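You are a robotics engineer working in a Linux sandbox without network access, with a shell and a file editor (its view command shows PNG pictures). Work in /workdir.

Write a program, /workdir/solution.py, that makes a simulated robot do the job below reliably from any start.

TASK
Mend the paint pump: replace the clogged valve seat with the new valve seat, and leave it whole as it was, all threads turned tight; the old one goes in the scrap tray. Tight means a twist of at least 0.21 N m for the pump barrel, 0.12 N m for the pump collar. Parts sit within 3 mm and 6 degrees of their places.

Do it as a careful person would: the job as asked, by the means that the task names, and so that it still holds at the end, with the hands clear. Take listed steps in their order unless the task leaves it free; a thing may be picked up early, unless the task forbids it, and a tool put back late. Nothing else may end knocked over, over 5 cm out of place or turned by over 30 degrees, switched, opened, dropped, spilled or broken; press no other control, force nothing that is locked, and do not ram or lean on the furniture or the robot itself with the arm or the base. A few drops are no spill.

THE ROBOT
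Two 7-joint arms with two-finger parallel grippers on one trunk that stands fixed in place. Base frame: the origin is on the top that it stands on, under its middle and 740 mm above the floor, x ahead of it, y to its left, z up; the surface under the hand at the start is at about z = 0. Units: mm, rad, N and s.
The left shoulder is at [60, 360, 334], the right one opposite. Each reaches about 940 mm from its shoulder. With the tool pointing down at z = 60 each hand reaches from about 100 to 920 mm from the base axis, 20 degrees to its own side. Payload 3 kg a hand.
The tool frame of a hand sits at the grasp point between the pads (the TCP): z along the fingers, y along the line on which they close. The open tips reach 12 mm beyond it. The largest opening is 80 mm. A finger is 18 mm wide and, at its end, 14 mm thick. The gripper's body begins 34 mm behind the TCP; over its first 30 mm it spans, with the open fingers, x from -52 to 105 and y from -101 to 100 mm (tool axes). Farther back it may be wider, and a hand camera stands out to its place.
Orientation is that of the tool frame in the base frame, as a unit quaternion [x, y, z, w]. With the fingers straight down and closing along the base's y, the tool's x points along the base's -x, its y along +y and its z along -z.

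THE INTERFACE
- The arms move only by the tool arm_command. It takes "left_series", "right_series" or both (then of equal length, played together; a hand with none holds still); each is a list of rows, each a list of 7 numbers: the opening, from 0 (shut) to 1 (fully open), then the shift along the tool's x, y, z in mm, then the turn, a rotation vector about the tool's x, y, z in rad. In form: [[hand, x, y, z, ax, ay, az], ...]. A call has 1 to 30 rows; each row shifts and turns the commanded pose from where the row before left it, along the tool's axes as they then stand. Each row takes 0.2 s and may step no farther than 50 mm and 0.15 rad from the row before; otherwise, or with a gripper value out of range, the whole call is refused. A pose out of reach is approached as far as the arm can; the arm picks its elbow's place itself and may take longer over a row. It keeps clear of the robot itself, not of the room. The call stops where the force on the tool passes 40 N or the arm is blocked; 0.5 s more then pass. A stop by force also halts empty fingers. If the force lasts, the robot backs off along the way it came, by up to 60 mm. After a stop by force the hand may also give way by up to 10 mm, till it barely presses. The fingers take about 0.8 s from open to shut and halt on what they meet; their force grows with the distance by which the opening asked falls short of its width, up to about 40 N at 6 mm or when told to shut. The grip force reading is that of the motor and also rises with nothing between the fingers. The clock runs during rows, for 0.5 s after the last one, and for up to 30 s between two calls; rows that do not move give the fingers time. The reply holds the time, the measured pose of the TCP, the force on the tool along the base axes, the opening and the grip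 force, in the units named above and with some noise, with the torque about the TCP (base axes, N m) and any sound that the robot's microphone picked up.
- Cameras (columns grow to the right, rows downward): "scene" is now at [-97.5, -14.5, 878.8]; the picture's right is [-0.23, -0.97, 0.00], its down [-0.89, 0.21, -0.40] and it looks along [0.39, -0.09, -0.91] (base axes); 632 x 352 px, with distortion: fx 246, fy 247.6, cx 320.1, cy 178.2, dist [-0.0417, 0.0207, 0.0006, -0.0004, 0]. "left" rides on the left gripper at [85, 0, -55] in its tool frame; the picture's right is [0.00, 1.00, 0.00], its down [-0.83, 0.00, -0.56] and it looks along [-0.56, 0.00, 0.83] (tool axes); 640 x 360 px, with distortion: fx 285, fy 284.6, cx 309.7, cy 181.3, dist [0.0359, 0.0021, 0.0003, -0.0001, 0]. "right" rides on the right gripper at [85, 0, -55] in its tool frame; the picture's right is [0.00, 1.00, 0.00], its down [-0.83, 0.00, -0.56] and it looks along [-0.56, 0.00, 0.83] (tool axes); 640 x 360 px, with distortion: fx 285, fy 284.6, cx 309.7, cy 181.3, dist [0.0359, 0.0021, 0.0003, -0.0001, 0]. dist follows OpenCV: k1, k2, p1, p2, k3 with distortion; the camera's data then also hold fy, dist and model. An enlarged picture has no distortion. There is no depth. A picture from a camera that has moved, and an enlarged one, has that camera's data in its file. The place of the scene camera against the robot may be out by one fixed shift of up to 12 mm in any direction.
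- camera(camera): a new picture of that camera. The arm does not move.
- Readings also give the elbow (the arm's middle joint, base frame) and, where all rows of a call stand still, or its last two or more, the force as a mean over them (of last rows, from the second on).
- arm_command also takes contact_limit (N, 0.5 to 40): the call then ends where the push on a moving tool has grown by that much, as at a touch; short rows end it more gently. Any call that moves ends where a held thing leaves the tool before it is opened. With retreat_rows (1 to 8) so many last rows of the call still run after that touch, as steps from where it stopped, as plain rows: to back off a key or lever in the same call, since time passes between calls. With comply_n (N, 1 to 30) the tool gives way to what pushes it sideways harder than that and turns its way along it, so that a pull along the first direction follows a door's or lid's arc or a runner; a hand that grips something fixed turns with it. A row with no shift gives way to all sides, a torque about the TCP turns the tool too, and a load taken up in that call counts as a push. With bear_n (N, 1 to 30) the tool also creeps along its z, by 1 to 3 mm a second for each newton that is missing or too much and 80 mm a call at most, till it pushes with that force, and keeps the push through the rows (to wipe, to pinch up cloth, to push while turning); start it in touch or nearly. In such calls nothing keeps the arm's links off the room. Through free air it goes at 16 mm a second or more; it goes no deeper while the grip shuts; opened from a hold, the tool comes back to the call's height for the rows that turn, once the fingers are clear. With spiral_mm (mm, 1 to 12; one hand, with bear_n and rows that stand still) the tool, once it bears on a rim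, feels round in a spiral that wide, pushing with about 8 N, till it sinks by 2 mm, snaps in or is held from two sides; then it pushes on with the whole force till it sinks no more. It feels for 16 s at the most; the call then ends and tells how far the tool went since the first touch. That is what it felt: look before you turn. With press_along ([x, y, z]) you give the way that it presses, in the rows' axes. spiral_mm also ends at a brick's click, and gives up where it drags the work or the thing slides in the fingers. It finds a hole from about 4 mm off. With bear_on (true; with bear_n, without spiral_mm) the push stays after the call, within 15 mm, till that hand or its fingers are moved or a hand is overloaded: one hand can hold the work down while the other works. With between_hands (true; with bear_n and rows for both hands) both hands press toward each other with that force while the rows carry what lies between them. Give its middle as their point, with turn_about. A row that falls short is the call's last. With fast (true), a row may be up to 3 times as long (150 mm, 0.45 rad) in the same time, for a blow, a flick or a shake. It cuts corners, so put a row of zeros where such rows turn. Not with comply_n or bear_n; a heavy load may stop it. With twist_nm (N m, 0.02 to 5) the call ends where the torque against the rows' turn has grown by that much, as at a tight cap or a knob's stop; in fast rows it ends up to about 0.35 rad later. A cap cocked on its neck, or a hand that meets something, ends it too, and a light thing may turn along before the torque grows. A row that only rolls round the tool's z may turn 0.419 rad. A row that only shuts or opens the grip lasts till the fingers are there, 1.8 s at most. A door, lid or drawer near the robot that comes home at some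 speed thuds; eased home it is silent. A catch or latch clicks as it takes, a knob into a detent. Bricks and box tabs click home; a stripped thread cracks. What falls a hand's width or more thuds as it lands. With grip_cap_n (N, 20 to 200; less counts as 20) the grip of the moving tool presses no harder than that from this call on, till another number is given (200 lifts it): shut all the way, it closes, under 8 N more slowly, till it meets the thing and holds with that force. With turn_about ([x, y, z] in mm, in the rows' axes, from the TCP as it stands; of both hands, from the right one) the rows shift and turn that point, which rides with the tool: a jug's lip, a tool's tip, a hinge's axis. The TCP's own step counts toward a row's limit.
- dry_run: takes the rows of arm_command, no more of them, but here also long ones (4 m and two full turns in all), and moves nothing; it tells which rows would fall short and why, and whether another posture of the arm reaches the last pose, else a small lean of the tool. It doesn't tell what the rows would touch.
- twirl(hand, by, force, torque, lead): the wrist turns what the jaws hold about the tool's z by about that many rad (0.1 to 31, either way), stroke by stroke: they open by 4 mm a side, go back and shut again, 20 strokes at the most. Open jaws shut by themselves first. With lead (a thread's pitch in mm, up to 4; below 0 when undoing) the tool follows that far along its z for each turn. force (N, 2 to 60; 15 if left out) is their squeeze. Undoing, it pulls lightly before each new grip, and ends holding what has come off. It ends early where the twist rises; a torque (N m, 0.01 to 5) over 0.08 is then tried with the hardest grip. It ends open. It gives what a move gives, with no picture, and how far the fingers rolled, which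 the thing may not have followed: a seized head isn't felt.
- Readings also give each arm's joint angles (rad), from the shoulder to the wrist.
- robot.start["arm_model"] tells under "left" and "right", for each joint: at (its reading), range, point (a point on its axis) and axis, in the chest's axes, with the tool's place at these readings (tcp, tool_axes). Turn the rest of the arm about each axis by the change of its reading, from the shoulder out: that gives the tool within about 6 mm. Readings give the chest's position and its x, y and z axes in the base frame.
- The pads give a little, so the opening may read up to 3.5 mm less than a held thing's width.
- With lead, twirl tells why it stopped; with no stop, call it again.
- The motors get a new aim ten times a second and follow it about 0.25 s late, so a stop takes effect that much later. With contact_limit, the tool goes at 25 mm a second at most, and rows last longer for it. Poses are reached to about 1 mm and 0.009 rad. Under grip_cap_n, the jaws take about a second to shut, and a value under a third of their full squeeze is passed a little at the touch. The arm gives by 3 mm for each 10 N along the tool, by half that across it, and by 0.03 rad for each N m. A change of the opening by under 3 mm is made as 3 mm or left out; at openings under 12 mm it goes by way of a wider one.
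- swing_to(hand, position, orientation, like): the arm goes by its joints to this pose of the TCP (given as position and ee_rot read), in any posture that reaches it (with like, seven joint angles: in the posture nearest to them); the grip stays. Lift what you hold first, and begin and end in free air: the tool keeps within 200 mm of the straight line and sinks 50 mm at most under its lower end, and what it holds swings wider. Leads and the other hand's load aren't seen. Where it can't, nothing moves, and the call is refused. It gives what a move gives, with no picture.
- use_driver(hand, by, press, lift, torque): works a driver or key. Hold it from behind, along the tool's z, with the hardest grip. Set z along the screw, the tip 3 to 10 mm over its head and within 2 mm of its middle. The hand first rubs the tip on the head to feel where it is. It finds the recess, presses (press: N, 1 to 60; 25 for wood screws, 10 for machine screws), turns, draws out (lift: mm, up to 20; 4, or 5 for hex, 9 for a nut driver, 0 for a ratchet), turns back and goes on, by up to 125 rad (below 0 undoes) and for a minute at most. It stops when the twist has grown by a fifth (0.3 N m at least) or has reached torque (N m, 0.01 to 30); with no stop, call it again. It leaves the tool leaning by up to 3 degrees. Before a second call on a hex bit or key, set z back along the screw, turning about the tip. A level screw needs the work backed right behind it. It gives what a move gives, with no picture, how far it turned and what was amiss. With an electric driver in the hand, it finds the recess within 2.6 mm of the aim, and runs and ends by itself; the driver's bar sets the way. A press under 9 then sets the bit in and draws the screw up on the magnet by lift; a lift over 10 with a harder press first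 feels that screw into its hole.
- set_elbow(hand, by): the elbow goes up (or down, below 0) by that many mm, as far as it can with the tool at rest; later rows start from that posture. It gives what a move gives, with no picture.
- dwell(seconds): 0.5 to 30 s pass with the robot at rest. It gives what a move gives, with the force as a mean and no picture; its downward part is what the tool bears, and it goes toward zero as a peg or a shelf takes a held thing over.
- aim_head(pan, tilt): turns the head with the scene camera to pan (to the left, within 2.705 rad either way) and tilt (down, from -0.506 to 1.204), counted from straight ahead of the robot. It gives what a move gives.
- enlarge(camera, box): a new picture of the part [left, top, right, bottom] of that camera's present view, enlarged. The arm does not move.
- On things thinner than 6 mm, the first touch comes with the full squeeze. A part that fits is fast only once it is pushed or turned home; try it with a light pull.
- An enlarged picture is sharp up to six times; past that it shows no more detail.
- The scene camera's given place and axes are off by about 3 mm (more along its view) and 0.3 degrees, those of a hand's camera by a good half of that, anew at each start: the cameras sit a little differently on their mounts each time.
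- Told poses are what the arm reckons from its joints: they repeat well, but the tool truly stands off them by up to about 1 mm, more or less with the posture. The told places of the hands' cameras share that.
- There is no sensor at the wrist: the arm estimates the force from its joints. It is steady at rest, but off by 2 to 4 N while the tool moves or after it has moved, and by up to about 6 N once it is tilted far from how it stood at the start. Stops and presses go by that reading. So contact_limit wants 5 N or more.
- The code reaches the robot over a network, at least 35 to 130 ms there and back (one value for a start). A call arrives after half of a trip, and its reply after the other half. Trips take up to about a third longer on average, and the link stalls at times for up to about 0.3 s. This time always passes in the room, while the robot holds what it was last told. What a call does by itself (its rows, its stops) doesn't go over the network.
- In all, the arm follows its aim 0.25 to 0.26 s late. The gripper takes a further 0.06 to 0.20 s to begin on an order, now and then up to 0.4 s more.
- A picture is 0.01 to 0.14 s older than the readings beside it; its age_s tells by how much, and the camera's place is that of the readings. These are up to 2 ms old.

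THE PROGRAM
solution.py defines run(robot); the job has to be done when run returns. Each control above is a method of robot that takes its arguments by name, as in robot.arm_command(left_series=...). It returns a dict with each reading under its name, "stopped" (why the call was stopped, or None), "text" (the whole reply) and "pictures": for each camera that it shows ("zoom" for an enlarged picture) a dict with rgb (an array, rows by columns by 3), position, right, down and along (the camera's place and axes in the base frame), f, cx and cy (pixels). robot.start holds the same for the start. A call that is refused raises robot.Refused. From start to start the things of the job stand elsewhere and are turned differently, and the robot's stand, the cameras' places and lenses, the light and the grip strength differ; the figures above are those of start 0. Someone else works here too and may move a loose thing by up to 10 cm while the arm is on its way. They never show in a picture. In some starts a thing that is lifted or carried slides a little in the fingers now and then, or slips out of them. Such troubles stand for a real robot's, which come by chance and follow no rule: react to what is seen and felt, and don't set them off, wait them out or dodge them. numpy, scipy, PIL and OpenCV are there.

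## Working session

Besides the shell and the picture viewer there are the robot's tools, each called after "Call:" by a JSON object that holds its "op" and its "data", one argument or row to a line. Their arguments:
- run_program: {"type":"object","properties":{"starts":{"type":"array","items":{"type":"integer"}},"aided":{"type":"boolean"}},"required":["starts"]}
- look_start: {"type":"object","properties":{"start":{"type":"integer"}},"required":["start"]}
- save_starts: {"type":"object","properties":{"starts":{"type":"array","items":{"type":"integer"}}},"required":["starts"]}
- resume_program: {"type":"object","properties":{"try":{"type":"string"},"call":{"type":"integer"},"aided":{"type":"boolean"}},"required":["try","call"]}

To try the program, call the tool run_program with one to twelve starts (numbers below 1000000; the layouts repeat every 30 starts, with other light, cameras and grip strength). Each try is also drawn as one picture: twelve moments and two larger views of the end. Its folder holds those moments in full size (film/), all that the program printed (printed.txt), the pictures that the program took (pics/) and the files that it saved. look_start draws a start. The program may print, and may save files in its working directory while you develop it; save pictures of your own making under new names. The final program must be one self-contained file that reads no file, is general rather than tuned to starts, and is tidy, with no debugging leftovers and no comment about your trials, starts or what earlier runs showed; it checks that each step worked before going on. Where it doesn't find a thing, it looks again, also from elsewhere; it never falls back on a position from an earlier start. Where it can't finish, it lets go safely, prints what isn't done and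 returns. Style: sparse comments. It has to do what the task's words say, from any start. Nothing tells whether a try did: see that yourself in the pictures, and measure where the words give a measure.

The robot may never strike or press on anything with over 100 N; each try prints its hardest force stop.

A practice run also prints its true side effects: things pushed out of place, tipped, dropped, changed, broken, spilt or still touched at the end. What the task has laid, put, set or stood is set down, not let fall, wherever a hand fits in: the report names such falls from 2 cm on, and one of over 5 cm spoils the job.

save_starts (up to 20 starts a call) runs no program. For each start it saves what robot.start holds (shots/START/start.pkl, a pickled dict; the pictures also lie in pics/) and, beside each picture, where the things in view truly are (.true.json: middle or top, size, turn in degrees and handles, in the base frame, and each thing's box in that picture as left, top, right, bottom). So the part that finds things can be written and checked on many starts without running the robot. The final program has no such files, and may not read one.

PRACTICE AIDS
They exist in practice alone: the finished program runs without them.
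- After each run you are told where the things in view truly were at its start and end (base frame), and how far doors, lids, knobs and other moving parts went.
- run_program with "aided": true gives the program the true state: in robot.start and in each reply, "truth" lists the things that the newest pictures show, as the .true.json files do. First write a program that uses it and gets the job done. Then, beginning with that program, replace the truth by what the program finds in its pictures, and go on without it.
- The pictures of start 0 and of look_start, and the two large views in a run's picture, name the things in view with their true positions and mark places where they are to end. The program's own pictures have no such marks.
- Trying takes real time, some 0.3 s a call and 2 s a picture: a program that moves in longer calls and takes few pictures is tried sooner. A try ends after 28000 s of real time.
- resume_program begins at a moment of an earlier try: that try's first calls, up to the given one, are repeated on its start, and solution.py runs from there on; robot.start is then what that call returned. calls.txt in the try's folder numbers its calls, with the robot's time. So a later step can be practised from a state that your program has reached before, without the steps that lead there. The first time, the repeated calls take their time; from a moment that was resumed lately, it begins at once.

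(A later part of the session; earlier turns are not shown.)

```bash
cd /workdir && cat dev/p1_geo.py dev/p0_log.py dev/p4_arm.py
```

```text
"""Mend the paint pump: swap the clogged valve seat for the new one.

The barrel comes off with collar, plunger and head still on it. The small parts wait on the
tub's lid while the seat is changed. Lengths are in mm, angles in rad, in the base frame.
"""
from contextlib import suppress
from itertools import islice, product

import cv2
import numpy as np
from scipy.spatial.transform import Rotation

UP = np.array([0.0, 0.0, 1.0])
LEVEL = np.eye(3)
TAU = 2 * np.pi


class Failed(Exception):
    """A step did not work."""


def norm(v):
    return float(np.linalg.norm(v))


def unit(v):
    return np.asarray(v, float) / norm(v)


def wrap(angle):
    return (angle + np.pi) % TAU - np.pi


def bearing(v):
    return float(np.arctan2(v[1], v[0]))


def toward(angle):
    return np.array([np.cos(angle), np.sin(angle), 0.0])


def at_height(p, z):
    return np.array([p[0], p[1], z], float)


def turn(vector):
    angle = norm(vector)
    if angle < 1e-12:
        return LEVEL
    x, y, z = np.asarray(vector) / angle
    k = np.array([[0, -z, y], [z, 0, -x], [-y, x, 0]])
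    return LEVEL + np.sin(angle) * k + (1 - np.cos(angle)) * k @ k


def turn_vector(rotation):
    return Rotation.from_matrix(rotation).as_rotvec()


def lean(axes):
    return float(np.arccos(np.clip(axes[2, 2], -1, 1)))


def grid(*ranges):
    return np.stack(np.meshgrid(*(np.arange(*r) for r in ranges)), -1).reshape(-1, len(ranges))


def disc(radius, step):
    points = step * grid(*[(-int(radius / step), int(radius / step) + 1)] * 2, (0.0, 1))
    return points[np.linalg.norm(points, axis=1) <= radius]


def ring(count):
    return np.array([toward(a) for a in np.arange(count) * TAU / count])


def tool_down(side, tilt=0.0):
    """Tool axes for a hand that leans toward the bearing `side`, its camera on top."""
    return turn(UP * side) @ np.diag([-1.0, 1.0, -1.0]) @ turn([0, tilt, 0])


import pickle, time
np.set_printoptions(precision=2, suppress=True, linewidth=200)
class Log:
    def __init__(s): s.shots=[]; s.tag=''; s.T={}; s.t=0; s.job=None
    def __call__(s,*a):
        with open('log.txt','a') as f: print(f'{s.t:6.1f}',*a,file=f)
    def note(s,r):
        s.t=r.get('time_s',s.t)
        for o in r.get('truth') or []: s.T[o['name']]=o
    def step(s,a,r,n,opt):
        s.note(r)
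        extra=[l[:140] for l in r['text'].split('\n') if not l.startswith(('left_','right_','chest','head pan','time_s','left joints','right joints'))]
        s(f"    . {a.name[0]} n={n} p={a.p.round(1)} s={np.degrees(a.pose[3:]).round(1)} w={a.width} f={a.force} tz={a.torque[2]} q3={a.joints[2]:.2f}",opt or '',extra or '')
    def shot(s,cam,r):
        s.note(r); p=dict(r['pictures']['zoom']); p['png']=cv2.imencode('.jpg',p.pop('rgb'),[1,97])[1]
        d=dict(tag=s.tag,cam=cam,pic=p,truth=r.get('truth'),t=s.t,read={k:v for k,v in r.items() if k.startswith(cam)})
        s.shots.append(1)
        with open('shots.pkl','ab') as f: pickle.dump(d,f)
        s(f'    shot {len(s.shots)-1} {cam} {s.tag}')
    def truth(s,*names):
        return [(n,s.T[n]['centre'],s.T[n].get('yaw'),s.T[n].get('tilt')) for n in names if n in s.T and 'centre' in s.T[n]]
    def part(s,p):
        return s.truth({'old seat':'clogged valve seat','new seat':'valve seat','barrel':'pump barrel'}.get(p.name) or {'poppet':'steel poppet','cage':'poppet cage'}.get(p.name,p.name))
    def where(s):
        import traceback,sys
        return [f'{f.name}:{f.lineno}' for f in traceback.extract_tb(sys.exc_info()[2])][1:]
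LOG=Log()


HAND = np.vstack([Slab([(-24, 24), (-101, 101), (-100, -34)]).skin(16),
                  Slab([(-52, -28), (-16, 16), (-87, -46)]).skin(14),
                  Slab([(-11, 11), (-22, 22), (-15, 15)], np.array([93, 0, -69]), turn([0, -0.6, 0])).skin(14),
                  Slab([(28, 82), (-12, 12), (-97, -75)]).skin(20)])


def fingers(width, origin=np.zeros(3), axes=LEVEL):
    return [Slab([x, sorted(side * (width / 2 + np.array(y))), z], origin, axes) for side in (1, -1)
            for x, y, z in (((-9, 9), (0, 14), (-12, 12)), ((-10, 10), (4, 28), (-34, -12)))]


def pose_at(p, side, tilt=0.0):
    return np.array([*p[:3], side, tilt], float)


def shifted(pose, shift):
    return pose_at(pose[:3] + shift, *pose[3:])


def backed(pose, distance):
    return shifted(pose, -distance * tool_down(*pose[3:])[:, 2])


class Arm:
    """One arm. A pose is the tool's place, the side its hand leans to, and its tilt."""

    def __init__(self, robot, name):
        self.robot, self.name = robot, name
        model, chest = robot.start['arm_model'][name], np.array(robot.start['chest position'])
        self.zero, self.limits = np.array(model['at']), np.array(model['range'])
        self.pivots, self.lines = np.array(model['point']) + chest, [unit(a) for a in model['axis']]
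        self.tcp, self.tool = np.array(model['tcp']) + chest, np.array(model['tool_axes']).T
        self.base = at_height(self.pivots[0], 0)
        outward = np.sign(self.base[1])
        self.rest = pose_at(self.base + [240, 270 * outward, 450], outward * np.pi / 4)
        self.rest_joints = self.solve(self.rest)
        self.at_rest = self.bulk(self.rest_joints)
        self.opening, self.load, self.held_width = 1.0, np.zeros((0, 3)), 0.0
        self.calm, self.offset = True, np.zeros(3)
        self.read(robot.start)
        self.camera = Camera(robot, name)
        self.camera.take_frame(self.p, self.axes)

    def read(self, reply):
        def get(key):
            return np.array(reply[f'{self.name}_{key}'], float)
        self.axes = Rotation.from_quat(get('ee_rot')).as_matrix()
        self.p = get('position') + self.axes @ self.offset
        self.joints, self.width = get('joint angles'), float(get('grip_width'))
        self.force, self.torque = get('force'), get('ft_torque')
        side = bearing(self.axes[:, 1]) - np.pi / 2
        self.pose = pose_at(self.p, side, np.arctan2(-self.axes[:, 2] @ toward(side), -self.axes[2, 2]))
        return reply

    def chain(self, joints):
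        axes, shift, pivots, lines = LEVEL, np.zeros(3), [], []
        for pivot, line, angle in zip(self.pivots, self.lines, joints - self.zero):
            pivots.append(axes @ pivot + shift)
            lines.append(axes @ line)
            axes = axes @ turn(line * angle)
            shift = pivots[-1] - axes @ pivot
        return axes @ self.tcp + shift, axes @ self.tool, np.array(pivots), np.array(lines)

    def solve(self, pose, seed=None, margin=0.1):
        """Joint angles for a pose, with the elbow up, or None."""
        middle, half = self.limits.mean(1), np.ptp(self.limits, axis=1) / 2
        if seed is None:
            sense, out = np.sign(self.lines[0][2]), bearing(pose[:3] - self.base)
            seed = [sense * out, 0.2, 0, 2.3, 0, 0.7, wrap(sense * (out - pose[3]) - middle[6]) + middle[6]]
        q, goal = np.array(seed, float), tool_down(*pose[3:])
        for _ in range(25):
            p, axes, pivots, lines = self.chain(q)
            miss = np.r_[(pose[:3] - p) / 300, turn_vector(goal @ axes.T)]
            if norm(miss) < 2e-3:
                return q if (np.abs(q - middle) < half - margin).all() and q[3] > 0.9 else None
            slope = np.vstack([np.cross(lines, p - pivots).T / 300, lines.T])
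            ease = -0.1 * ((q - middle) / half) ** 5 - 0.3 * q * (np.arange(7) == 2)
            step = ease + slope.T @ np.linalg.solve(slope @ slope.T + 1e-4 * np.eye(6), miss - slope @ ease)
            q += step * min(1, 0.5 / np.abs(step).max())
        return None

    def links(self, joints):
        """The wrist and the forearm."""
        p, axes, pivots, lines = self.chain(joints)
        flange = np.array([(0, 0, -130), (-50, 0, -140), (0, 0, -170), (0, 0, -212)]) @ axes.T + p
        wrist = pivots[5] + np.outer([0, 55, -55], lines[5])
        forearm = np.linspace(pivots[5], pivots[3], 6)[1:-1]
        return Balls(np.vstack([flange, wrist, forearm]), np.array([52, 45, 52, 52, 60, 52, 52, 68, 68, 68, 68]))

    def bulk(self, joints):
        """The whole arm, as the other one has to keep clear of it."""
        (p, axes, pivots, _), links = self.chain(joints), self.links(joints)
        hand = np.array([(0, -60, -50), (0, 60, -50), (70, 0, -65), (0, 0, -10)]) @ axes.T + p
        return Balls(np.vstack([links.centres, hand, pivots[1:4]]), np.r_[links.radii, 70, 70, 55, 45, 140, 110, 110])

    def hull(self, width):
        return np.vstack([HAND, *(f.skin(12) for f in fingers(width))])

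    def gap(self, pose, joints, hull, obstacles):
        links = self.links(joints)
        points = np.vstack([hull @ tool_down(*pose[3:]).T + pose[:3], links.centres])
        radii = np.r_[np.zeros(len(hull)), links.radii]
        return min((o.gap(points) - radii).min() for o in obstacles)

    def room(self, poses, hull, obstacles, margin=0.15):
        """Least clearance over poses that follow one another; very low if one is out of reach."""
        least, joints = np.inf, None
        for pose in poses:
            joints = self.solve(pose, joints, margin)
            if joints is None:
                return -1000.0
            least = min(least, self.gap(pose, joints, hull, obstacles))
            if least < 0:
                break
        return least

    def sweep(self, a, b):
        """Poses from a to b, swinging round the arm's base."""
        ends = np.array([[norm((p[:3] - self.base)[:2]), bearing(p[:3] - self.base), *p[2:]] for p in (a, b)])
        change = np.abs(ends[1] - ends[0])
        length = norm(change[:3] * [1, ends[:, 0].max(), 1])
        count = int(np.ceil(max(length / 35, norm(change[3:]) / 0.13, 1e-9)))
        return [pose_at(self.base + r * toward(angle) + UP * z, side, tilt)
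                for r, angle, z, side, tilt in np.linspace(*ends, count + 1)[1:]]

    def detours(self, start, goal):
        yield []
        for z in range(int(max(start[2], goal[2])) + 20, 470, 45):
            yield [shifted(p, UP * (z - p[2])) for p in (start, goal)]
        chance = np.random.default_rng(0)
        for _ in range(200):
            ups = [p + np.r_[max(340 - p[2], 0) * chance.uniform() * np.r_[chance.normal(0, 0.35, 2), 1],
                             chance.normal(0, 0.25), -p[4] * chance.uniform()] for p in (start, goal)]
            out = np.mean([bearing(p[:3] - self.base) for p in ups]) + chance.normal(0, 0.4)
            hub = self.base + toward(out) * chance.uniform(330, 600) + UP * chance.uniform(300, 480)
            yield [ups[0], pose_at(hub, (start[3] + goal[3]) / 2), ups[1]]

    def routes(self, goal, obstacles):
        end = self.solve(goal)
        if end is None:
            return
        hull, start = np.vstack([self.hull(self.width), self.load]), self.pose
        ends = [(p, min(self.gap(p, q, hull, obstacles), 7) - 2) for p, q in ((start, self.joints), (goal, end))]
        sense = np.sign(self.lines[0][2])
        side = start[3] + sense * (end[0] - self.joints[0] - end[6] + self.joints[6])
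        goal = pose_at(goal, side + wrap(goal[3] - side), goal[4])
        for stops in self.detours(start, goal):
            stops = [start, *stops, goal]
            path, joints = [p for a, b in zip(stops, stops[1:]) for p in self.sweep(a, b)], self.joints
            for pose in path:
                joints = self.solve(pose, joints, margin=0.03)
                need = min(15, *(gap + 0.1 * norm((pose - p)[:2]) for p, gap in ends))
                if joints is None or self.gap(pose, joints, hull, obstacles) < need:
                    break
            else:
                yield path

    def can_follow(self, path):
        p, axes, rows = self.p, self.axes, []
        for pose in path[::-1 - len(path) // 30][::-1]:
            ahead = tool_down(*pose[3:])
            rows.append([self.opening, *map(float, np.r_[(pose[:3] - p) @ axes, turn_vector(axes.T @ ahead)])])
            p, axes = pose[:3], ahead
        text = self.robot.dry_run(**{self.name + '_series': rows})['text']
        if 'fall short' in text: LOG('DRY', path[-1], text[:200])  # debug
        return 'fall short' not in text

    def command(self, rows, **options):
        series = [[self.opening, *map(float, row)] for row in rows]
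        reply = self.read(self.robot.arm_command(**{self.name + '_series': series}, **options))
        LOG.step(self, reply, len(rows), options)  # debug
        self.calm = False
        self.check_grip()
        return reply

    def pause(self):
        if not self.calm:
            self.read(self.robot.dwell(seconds=0.5))
            self.calm = True
            self.check_grip()

    def check_grip(self):
        if self.width < self.held_width - 3:
            self.held_width = 0.0
            raise Failed(f'a part slipped from the {self.name} hand')

    def move(self, *poses, step=40.0, **options):
        """Go through the poses in straight lines; True if the arm was stopped on the way."""
        ahead = [(pose[:3] - axes @ self.offset, axes) for pose in poses for axes in [tool_down(*pose[3:])]]
        for _ in range(len(ahead) + 20):
            p, axes, rows = self.p - self.axes @ self.offset, self.axes, []
            while ahead and len(rows) < 30:
                shift, spin = ahead[0][0] - p, turn_vector(axes.T @ ahead[0][1])
                count = np.ceil(max(norm(shift) / step, norm(spin) / 0.145, 1e-9) - 1e-6)
                if count <= 1:
                    count, ahead = 1, ahead[1:]
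                rows.append(np.r_[shift @ axes, spin] / count)
                p, axes = p + shift / count, axes @ turn(spin / count)
            if self.command(rows, **options)['stopped']:
                return True
            if not ahead:
                break
        return False

    def go(self, *poses, step=40.0):
        if self.move(*poses, step=step) or norm(self.p - poses[-1][:3]) > 12:
            raise Failed(f'the {self.name} arm was held up')

    def nudge(self, shift, step=4.0, **options):
        """Shift the tool without turning it; True if it was stopped on the way."""
        count = int(np.clip(np.ceil(norm(shift) / step), 1, 30))
        return bool(self.command([np.r_[shift @ self.axes / count, 0, 0, 0]] * count, **options)['stopped'])

    def settle(self, pose, within=0.4, point=np.zeros(3)):
        """Bring a point of the tool to where the pose has it."""
        axes = tool_down(*pose[3:])
        for k in range(6):
            self.pause()
            miss = pose[:3] - self.p + (axes - self.axes) @ point
            if norm(miss) > 4 or norm(turn_vector(self.axes.T @ axes)) > 0.013 + 0.002 * k:
                self.go(pose, step=15)
            elif norm(miss * [1, 1, 0.5]) > within + 0.04 * k:
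                self.nudge(0.75 * miss)
            else:
                break

    def travel(self, goal, obstacles):
        """False, with no move, if there is no clear way."""
        path = next(filter(self.can_follow, islice(self.routes(goal, obstacles), 8)), None)
        if path:
            self.go(*path)
            self.settle(goal, 2.5)
        return bool(path)

    def tuck_elbow(self):
        if self.joints[2] > 0.1:
            turned = Rotation.from_matrix(tool_down(*self.rest[3:])).as_quat()
            self.read(self.robot.swing_to(hand=self.name, position=self.rest[:3].tolist(), orientation=turned.tolist(),
                                          like=self.rest_joints.tolist()))
            LOG('   tuck', self.name, self.joints, self.p)  # debug

    def open(self, width):
        self.opening, self.load, self.held_width = min(1.0, width / 80), self.load[:0], 0.0
        self.command([np.zeros(6)])

    def shut(self):
        self.opening = 0.0
        self.command([np.zeros(6)])
        return self.width

    def look(self, point, radius):
        """An enlarged picture round a point."""
        self.pause()
        view = self.camera.enlarge((point - self.p) @ self.axes + self.offset, radius)
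        view.blockers = fingers(self.width - 2, self.p, self.axes)
        return view

    def centre_fingers(self):
        """Put the tool's point on the plane about which the open fingers look alike."""
        view = self.look(self.p + 5 * self.axes[:, 2], 45)
        y, z = np.meshgrid(np.arange(3, 17, 0.2) + self.width / 2, np.arange(-2.0, 11))
        face, light = np.dstack([np.full_like(y, 9), y, z]), view.soft.mean(2)

        def symmetry(shift):
            a, b = (np.diff(view.sample(light, self.p + (face * [1, k, 1] + shift) @ self.axes.T)) for k in (1, -1))
            return (a * b).sum() / (norm(a) * norm(b) + 1e-9)

        shift = max(grid((0, 1), (-3, 3, 0.05), (0, 1)), key=symmetry)
        LOG('fingers', self.name, shift[1], symmetry(shift))  # debug
        if symmetry(shift) > 0.6:
            self.offset, self.p = self.offset + shift, self.p + self.axes @ shift
```

```bash
cd /workdir && cat dev/p6_world.py
```

```text
SIDES = np.arange(24) * TAU / 24


class Part:
    """A part of the pump, with its foot at `level` when fitted.

    It is held by the stretch `band` of its height, where it is `width` wide. It can rest at the `tilts`,
    and shows its `colour` on the stretch `mark`.
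    """

    def __init__(self, name, solid, level, band, width, tilts, colour=None, mark=None):
        self.name, self.solid, self.level, self.band, self.width = name, solid, level, band, width
        self.tilts, self.colour, self.mark = np.radians(tilts), colour, mark or (0, solid.height)
        self.body, self.fitted, self.last_seen = None, True, np.zeros(3)

    def forget(self):
        if self.body:
            self.last_seen = self.body.foot
        self.body, self.fitted = None, False


class Workplace:
    """Where things are, and the ways to find that out."""

    def __init__(self, robot):
        self.robot = robot
        self.arms = [Arm(robot, name) for name in ('left', 'right')]
        self.scene = Camera(robot, 'scene')
        self.tub, self.tub_place, self.tray, self.leaflet, self.bare = None, None, None, [], None
        self.bounds = [MAST, TABLE]
        self.painted, self.yaw, self.nozzle, self.first_nozzle = None, 0.0, None, None
        self.old = Part('old seat', SEAT, 136, (12.3, 19), 18, (0, 58, 90, 112, 180), BROWN)
        self.new = Part('new seat', SEAT, 136, (12.3, 19), 18, (0, 58, 90, 112, 180), YELLOW)
        self.poppet = Part('poppet', POPPET, 150, (7.3, 16), 15, (0, 90, 180))
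        self.cage = Part('cage', CAGE, 147, (13.8, 25.5), 25, (0, 90, 180), BLUE)
        self.spring = Part('spring', SPRING, 174, (12, 29), 20, (0, 90))
        self.barrel = Part('barrel', BARREL, BOSS, (56, 78), 38, (0, 90), TEAL, (104, 132))
        self.head = Part('head', HEAD, 256, (5, 23), 36, (0,))
        self.parts = [self.barrel, self.head, self.old, self.new, self.cage, self.spring, self.poppet]
        self.new.fitted = False

    def home(self, part):
        return Body(part.solid, self.tub.at(part.level))

    def fit_in(self, *parts):
        for part in parts:
            part.body, part.fitted = self.home(part), True

    def set_tub(self, foot):
        before, self.tub = self.tub, Body(TUB, foot)
        for part in self.parts:
            if part.fitted:
                self.fit_in(part)
            elif part.body and part.body.foot[2] > LID - 5:
                part.body = part.body.moved(foot - before.foot)

    def set_loose_barrel(self, body):
        self.barrel.body, self.head.body = body, Body(HEAD, body.at(SUNK), body.axes)

    def ground(self, point):
        """The point of the lid, the tray or the table under a point."""
        if norm((point - self.tub.foot)[:2]) < 79:
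            return at_height(point, LID)
        return at_height(point, TRAY_FLOOR * self.in_tray(at_height(point, 10)))

    def in_tray(self, point):
        return bool(self.tray) and tray_slab(*self.tray).gap(point) < -2

    def spout(self):
        if self.head.body and self.head.body.upright() and self.nozzle is not None:
            return [Slab([(0, 60), (-5, 5), (6, 24)], self.head.body.foot, turn(UP * self.nozzle))]
        return []

    def things(self, *but):
        things = [Body(BASE, arm.base) for arm in self.arms] + STAND + self.leaflet
        things += [part.body for part in self.parts if part.body and part not in but]
        if self.tub:
            things += [self.tub, Body(POT, self.tub.foot)]
        if self.tray:
            things += [tray_slab(*self.tray, (x, y, (0, 28))) for x, y in (
                ((-65, 65), (47, 50)), ((-65, 65), (-50, -47)), ((62, 65), (-50, 50)), ((-65, -62), (-50, 50)))]
        return things if self.head in but else things + self.spout()

    def obstacles(self, arm, *but):
        """What is in an arm's way while the other one rests."""
        return self.things(*but) + self.bounds + [a.at_rest for a in self.arms if a is not arm]

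    def withdraw(self, *arms):
        for arm in arms:
            if norm(arm.p - arm.rest[:3]) > 20:
                others = [a.bulk(a.joints) for a in self.arms if a is not arm]
                if not arm.travel(arm.rest, self.things() + self.bounds + others):
                    raise Failed(f'the {arm.name} arm finds no way back')
                arm.tuck_elbow()

    def reach(self, arm, pose):
        """Go to a pose if there is a clear way."""
        self.withdraw(*(a for a in self.arms if a is not arm))
        return arm.travel(pose, self.obstacles(arm))

    def travel(self, arm, pose):
        if not self.reach(arm, pose):
            raise Failed(f'the {arm.name} arm finds no clear way')

    def look(self, arm, point, radius):
        """A picture by an arm's camera, or by the scene camera if there is no arm."""
        view = arm.look(point, radius) if arm else self.scene.enlarge(point, radius)
        view.blockers += self.things()
        return view

    def overview(self):
        return self.look(None, np.array([330.0, 0, 0]), 480)

    def vantage(self, point, distances, *but):
        """Bring a hand camera to where it has a free view of a point; gives that arm, or None."""
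        things, target, options = self.things(*but), point + disc(12, 6), []
        for arm, distance, side, tilt in product(self.arms, distances, SIDES[::2], (0, 0.3)):
            axes, lens = tool_down(side, tilt), arm.camera.frame
            eye = point - axes @ lens.axes[:, 2] * distance
            pose = pose_at(eye - axes @ lens.eye, side, tilt)
            hidden = np.any([thing.hides(target, eye) for thing in things], 0).mean()
            effort = norm(pose[:3] - arm.p) / 200 + abs(wrap(side - arm.pose[3])) / 2
            options.append((30 * hidden + distance / 25 + 8 * tilt + effort, arm, pose))
        for _, arm, pose in sorted(options, key=lambda o: o[0]):
            if arm.room([pose], arm.hull(80), self.obstacles(arm)) > 25 and self.reach(arm, pose):
                return arm
        return None

    def inspect(self, point, radius, *but):
        return self.look(self.vantage(point, np.array([150, 220, 320, 420]) + radius, *but), point, radius)

    def survey(self):
        """Find the pump, and measure the cameras against it."""
        whole = TUB.carrying(BARREL, BOSS).carrying(HEAD, self.head.level)
        close = self.spot_tub(whole)
        seen = self.tub.foot
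        views = [view for arm in self.arms for view in self.calibrate(arm, whole)]
        self.tub_place = self.tub.foot
        shift = self.scene.mount + np.r_[(self.tub.foot - seen) @ close.told_axes, 0, 0, 0]
        self.scene.mount = shift + fit(lambda x: [(close.remount(shift + x), Body(whole, self.tub.foot))],
                                       [4, 4, 8, 0.003, 0.003, 0.003], (3, 2, 1.5, 1, 1))
        self.scene.set_white([close.remount(self.scene.mount)], self.tub)
        self.nozzle = self.first_nozzle = nozzle_heading(views, self.head.body)
        LOG('scene mount', self.scene.mount, 'nozzle', self.nozzle)  # debug
        if self.nozzle is None:
            raise Failed('the nozzle is not in sight')
        for view in views:
            view.blockers += self.things()
        self.painted = sum(lid_paint(view, self.tub) for view in views) > 0
        self.new.last_seen = self.tub.foot

    def spot_tub(self, solid):
        """Find the tub with the scene camera; gives a close picture of it."""
        self.withdraw(*self.arms)
        for pan, tilt in ((0, 1.1), (0.5, 1.0), (-0.5, 1.0), (0, 0.8)):
            self.robot.aim_head(pan=pan, tilt=tilt)
            self.scene.take_frame()
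            LOG.tag = 'wide'  # debug
            foot = find_tub(self.overview())
            if foot is not None:
                close = self.scene.enlarge(foot + UP * 170, 120)
                before = self.tub
                self.set_tub(place(close, Body(solid, foot), 20)[0].foot)
                if before is None or norm(self.tub.foot - before.foot) > 20:
                    self.tub_place = self.tub.foot
                if before is None:
                    # The arms keep out of the room behind the work.
                    self.bounds.append(Slab([(400, 2000), (-2000, 2000), (0, 2000)], self.tub.foot))
                return close
        raise Failed('the tub is not in sight')

    def calibrate(self, arm, whole):
        """Fit the camera's seat on its mount to pictures of the pump from all round."""
        middle = bearing(self.tub.foot - arm.base) - np.sign(arm.lines[0][2]) * arm.limits[6].mean()
        views = []
        for turned, back, height, tilt in ((-2.3, 0, 325, 0), (-0.8, -40, 370, 0), (0.8, 0, 325, 0.5), (2.3, 0, 325, 0)):
            side = middle + turned
            if self.reach(arm, pose_at(self.tub.at(height) + back * toward(side), side, tilt)):
                LOG.tag = 'cal'  # debug
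                views.append(arm.look(self.tub.at(200), 85))
        if len(views) < 2:
            raise Failed(f'the {arm.name} hand cannot look at the pump')
        pump = Body(whole, np.mean([place(view, Body(whole, self.tub.foot), 25)[0].foot for view in views], 0))
        x = fit(lambda x: [(view.remount(x[:6]), pump.moved([*x[6:], 0])) for view in views],
                [2, 2, 3, 0.004, 0.004, 0.004, 3, 3], (4, 3, 2, 1.2, 0.8, 0.5, 0.5))
        pump = pump.moved([*x[6:], 0])
        LOG('cal', arm.name, x[:3], 1000 * x[3:6], pump.foot, np.array([v.remount(x[:6]).match(pump)[0] for v in views]))  # debug
        if min(view.remount(x[:6]).match(pump)[0] for view in views) < 0.35:
            raise Failed('the pump does not look as it should')
        arm.camera.mount = x[:6]
        self.set_tub(pump.foot)
        arm.camera.set_white(views, self.tub)
        arm.centre_fingers()
        return views

    def find_furniture(self):
        self.withdraw(*self.arms)
        self.tray, self.leaflet = None, []
        LOG.tag = 'wide'  # debug
        self.bare = self.overview()
        leaflet = find_leaflet(self.bare)
        self.leaflet = leaflet_slabs(*leaflet) if leaflet else []
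        self.tray = next(filter(None, (find_tray(view) for _, view in self.lookouts(self.tub.foot, False))), None)
        LOG('leaflet', leaflet, 'tray', self.tray)  # debug
        if self.tray is None:
            raise Failed('the scrap tray is not in sight')

    def sight_tub(self, view, radius=5):
        tub, score = place(view, self.tub, radius)
        LOG('   tub', tub.foot[:2], round(score, 2), LOG.truth('paint tub'))  # debug
        if score < 0.4:
            raise Failed('the tub is not where it was')
        self.set_tub(tub.foot)

    def sight_yaw(self, view):
        """How far the tub has turned since it was last seen."""
        yaw = lid_turn(self.painted, lid_paint(view, self.tub))
        if yaw is None:
            raise Failed('the paint on the lid is not in sight')
        change, self.yaw = wrap(yaw - self.yaw), yaw
        return change

    def sight_nozzle(self):
        """How far the head is turned from the way it pointed on the tub."""
        self.nozzle = None
        LOG.tag = 'nozzle'  # debug
        arm = self.vantage(self.tub.at(240), (230, 270), *self.parts)
        view = self.look(arm, self.tub.at(215), 95)
        self.sight_tub(view, 8)
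        head, score = on_axis(view, self.head.body, np.arange(-3, 3.1, 0.5), 1.0)
        self.nozzle = nozzle_heading([view], head)
        if self.nozzle is None or score < 0.35:
            raise Failed('the head is not as it should be')
        view.blockers += self.spout()
        self.sight_yaw(view)
        LOG('   nozzle', np.degrees([self.nozzle, self.yaw, self.first_nozzle]), head.foot - self.tub.foot, round(score, 2), LOG.truth('pump head'))  # debug
        return wrap(self.nozzle - self.yaw - self.first_nozzle)

    def likeness(self, view, part, body):
        score = view.match(body)[0]
        if part.colour:
            across = disc(0.7 * part.solid.radius, 2) @ body.axes.T
            inner = np.vstack([body.at(h) + across for h in np.linspace(*part.mark, 5)])
            score *= np.clip(view.sample(view.mask(part.colour), inner).mean() / 0.45, 0, 1)
        return score

    def identify(self, view, part, point, radius):
        """The part's best resting pose with its mark near a point of the ground, and its score."""
        step, pivot, tries = np.clip(radius / 10, 1, 2.5), np.mean(part.mark), []
        shifts = disc(radius, step)
        for tilt in part.tilts:
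            for heading in np.arange(0, TAU, min(0.26, 9 / part.solid.height)) if np.sin(tilt) > 0.1 else [0.0]:
                scores = view.match(resting(part.solid, pivot, point, tilt, heading), shifts, step)
                tries.append((scores.max(), tilt, heading, point + shifts[scores.argmax()]))
        tries.sort(key=lambda t: -t[0])
        found = []
        for k, (_, tilt, heading, spot) in enumerate(tries):
            if k < 6 or np.sin(tilt) < 0.1:
                def posed(x):
                    return resting(part.solid, pivot, spot + [*x[:2], 0], tilt, heading + x[2])

                body = posed(fit(lambda x: [(view, posed(x))], [1.5, 1.5, 0.15], (1.5 * step, step, 0.7, 0.45, 0.35)))
                found.append((body, self.likeness(view, part, body)))
        LOG('   identify', part.name, point, [(round(np.degrees(lean(b.axes))), round(s, 2)) for b, s in sorted(found, key=lambda t: -t[1])[:4]])  # debug
        return max(found, key=lambda t: t[1])

    def lookouts(self, near, close=True):
        """Pictures from one place after another, each with the arm that took it."""
        self.withdraw(*self.arms)
        if close:
            yield None, self.look(None, self.ground(near), 170)
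        yield None, self.overview()
        for point in at_height(near, 0) + np.vstack([ring(6) * 150, ring(8) * 340]):
            if 60 < point[0] < 700:
                arm = self.vantage(self.ground(point), (400, 480))
                yield arm, self.look(arm, self.ground(point), 400)

    def patches(self, view, part):
        """Points of the ground where the picture has a patch that might be the part."""
        mask = view.mask(part.colour) if part.colour else view.contrast(60 * view.scale(self.tub.foot))
        _, _, stats, centres = cv2.connectedComponentsWithStats(mask.astype(np.uint8))
        for area, pixel in zip(stats[1:, 4], centres[1:]):
            for level, height in product((LID, 0), (115, 20) if part is self.barrel else (10,)):
                point = view.on_level(pixel, level + height)
                ground, size = self.ground(point), area / view.scale(point) ** 2 / part.solid.radius ** 2
                if (0.4 < size < 16 and abs(ground[2] - level) < 9 and -100 < point[0] < 760 and abs(point[1]) < 650
                        and view.sees(point + disc(6, 3)).mean() > 0.6):
                    yield ground

    def search(self, part):
        near, size = part.last_seen, 20 + part.solid.height
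        for arm, view in self.lookouts(near):
            found = []
            for point in sorted(self.patches(view, part), key=lambda p: norm((p - near)[:2]))[:8]:
                LOG.tag = 'search ' + part.name  # debug
                found.append(self.identify(self.look(arm, point + UP * size / 4, size), part, point, size / 3.5))
                if found[-1][1] > 0.6:
                    break
            for body, score in sorted(found, key=lambda t: -t[1])[:2]:
                if score > 0.3:
                    part.body, point = body, self.ground(body.at(np.mean(part.mark)))
                    LOG.tag = 'inspect ' + part.name  # debug
                    view = self.inspect(body.middle(), 0.8 * size, part)
                    close = self.identify(view, part, point, 10)
                    if close[1] > score - 0.2 or score < 0.7:
                        body, score = close
                    part.body = body if score > 0.45 else None
                    LOG('found', part.name, body.middle(), round(np.degrees(lean(body.axes))), round(score, 2), LOG.part(part))  # debug
                    if part.body:
                        return view
        raise Failed(f'the {part.name} is not to be found')

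    def sight_parked(self, view):
        body, score = place(view, self.barrel.body, 12)
        LOG('   parked', body.foot, round(score, 2), LOG.truth('pump barrel', 'pump head'))  # debug
        if score < 0.35:
            self.barrel.forget()
            self.head.forget()
            raise Failed('the barrel is not where it was')
        self.set_loose_barrel(body)
        if body.upright():
            self.nozzle = nozzle_heading([view], self.head.body) or self.nozzle
            LOG('   nozzle', self.nozzle and np.degrees(self.nozzle))  # debug

    def sight_stack(self, view, parts):
        """Look, from the top down, whether these parts are in their places on the tub's neck."""
        covered = False
        for part in reversed(parts):
            view.blockers = [b for b in view.blockers if getattr(b, 'solid', None) is not part.solid]
            if not covered:
                body, _ = on_axis(view, self.home(part), np.arange(0, 16, 0.5), 0.8)
                score, sunk = self.likeness(view, part, body), norm(body.foot - self.home(part).foot) < 3
                LOG('   stack', part.name, body.foot - self.home(part).foot, np.degrees(lean(body.axes)).round(), round(score, 2), LOG.part(part))  # debug
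                part.body, part.fitted = Body(part.solid, body.foot), sunk
                if score < 0.45:
                    part.forget()
                else:
                    view.blockers.append(part.body)
                covered = part.fitted and part is not self.spring

    def take_stock(self):
        """Look afresh at what is on the tub's neck."""
        self.withdraw(*self.arms)
        if self.barrel.body is None or self.barrel.fitted:
            view = self.scene.enlarge(self.tub.at(190), 90)
            _, score = on_axis(view, self.home(self.barrel), np.arange(0, 12, 0.5), 1.0)
            LOG('   barrel on the tub', score)  # debug
            if score > 0.4:
                self.fit_in(self.barrel, self.head)
                self.sight_nozzle()
            else:
                self.barrel.forget()
                self.head.forget()
                self.nozzle = None
                self.sight_parked(self.search(self.barrel))
        if not self.barrel.fitted:
            LOG.tag = 'stock'  # debug
            view = self.inspect(self.tub.at(165), 55, *(p for p in self.parts if p.fitted))
            self.sight_tub(view, 8)
            seat = self.old if self.old.fitted or self.old.body is None else self.new
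            stack = [p for p in (seat, self.poppet, self.cage, self.spring) if p.fitted or p.body is None]
            self.sight_stack(view, stack)

    def find_lost(self):
        for part in self.parts:
            if part is self.spring and part.body is None and self.cage.body.upright():
                LOG.tag = 'spring on cage'  # debug
                body = Body(SPRING, self.cage.body.at(part.level - self.cage.level))
                body, score = place(self.inspect(body.middle(), 40, self.cage), body, 2.5)
                part.body = body if score > 0.45 else None
                LOG('   spring on the cage', score)  # debug
            if part.body is None:
                self.search(part)

    def lid_spots(self):
        others = [p.body.middle() for p in self.parts if p.body and not p.fitted]
        gaps = [(min([90, *(norm(s - o) for o in others)]), s) for s in self.tub.at(LID) + 54 * ring(8)]
        return [(0.05 * gap, spot) for gap, spot in gaps if gap > 45]

    def bare_spots(self, margin):
        """Patches of table with nothing near them, the handiest first."""
        spots = grid((140, 640, 30), (-420, 481, 30), (0.0, 1))
        spots = spots[np.min([thing.gap(spots + UP * 15) for thing in self.things()], 0) > margin]
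        wanted = np.array([self.tray[0], *(p.body.foot for p in self.parts[2:] if p.body and p.body.foot[2] < 60)])
        crowding = np.maximum(260 - np.linalg.norm(spots[:, None] - wanted, axis=2).min(1), 0)
        colour = np.median(self.bare.sample(self.bare.rgb, disc(200, 15) + self.tub.foot), 0)
        for spot in spots[np.argsort(np.linalg.norm(spots - self.tub.foot, axis=1) + 2 * crowding)]:
            patch = spot + disc(50, 10)
            tone = np.log((self.bare.sample(self.bare.rgb, patch) + 5) / (colour + 5))
            if np.mean((np.ptp(tone, axis=1) < 0.12) & (np.abs(tone[:, 1]) < 0.3) & self.bare.sees(patch + UP)) > 0.9:
                yield spot

    def table_spots(self):
        return [(0.0, spot) for spot in islice(self.bare_spots(130), 0, 16, 4)]
```

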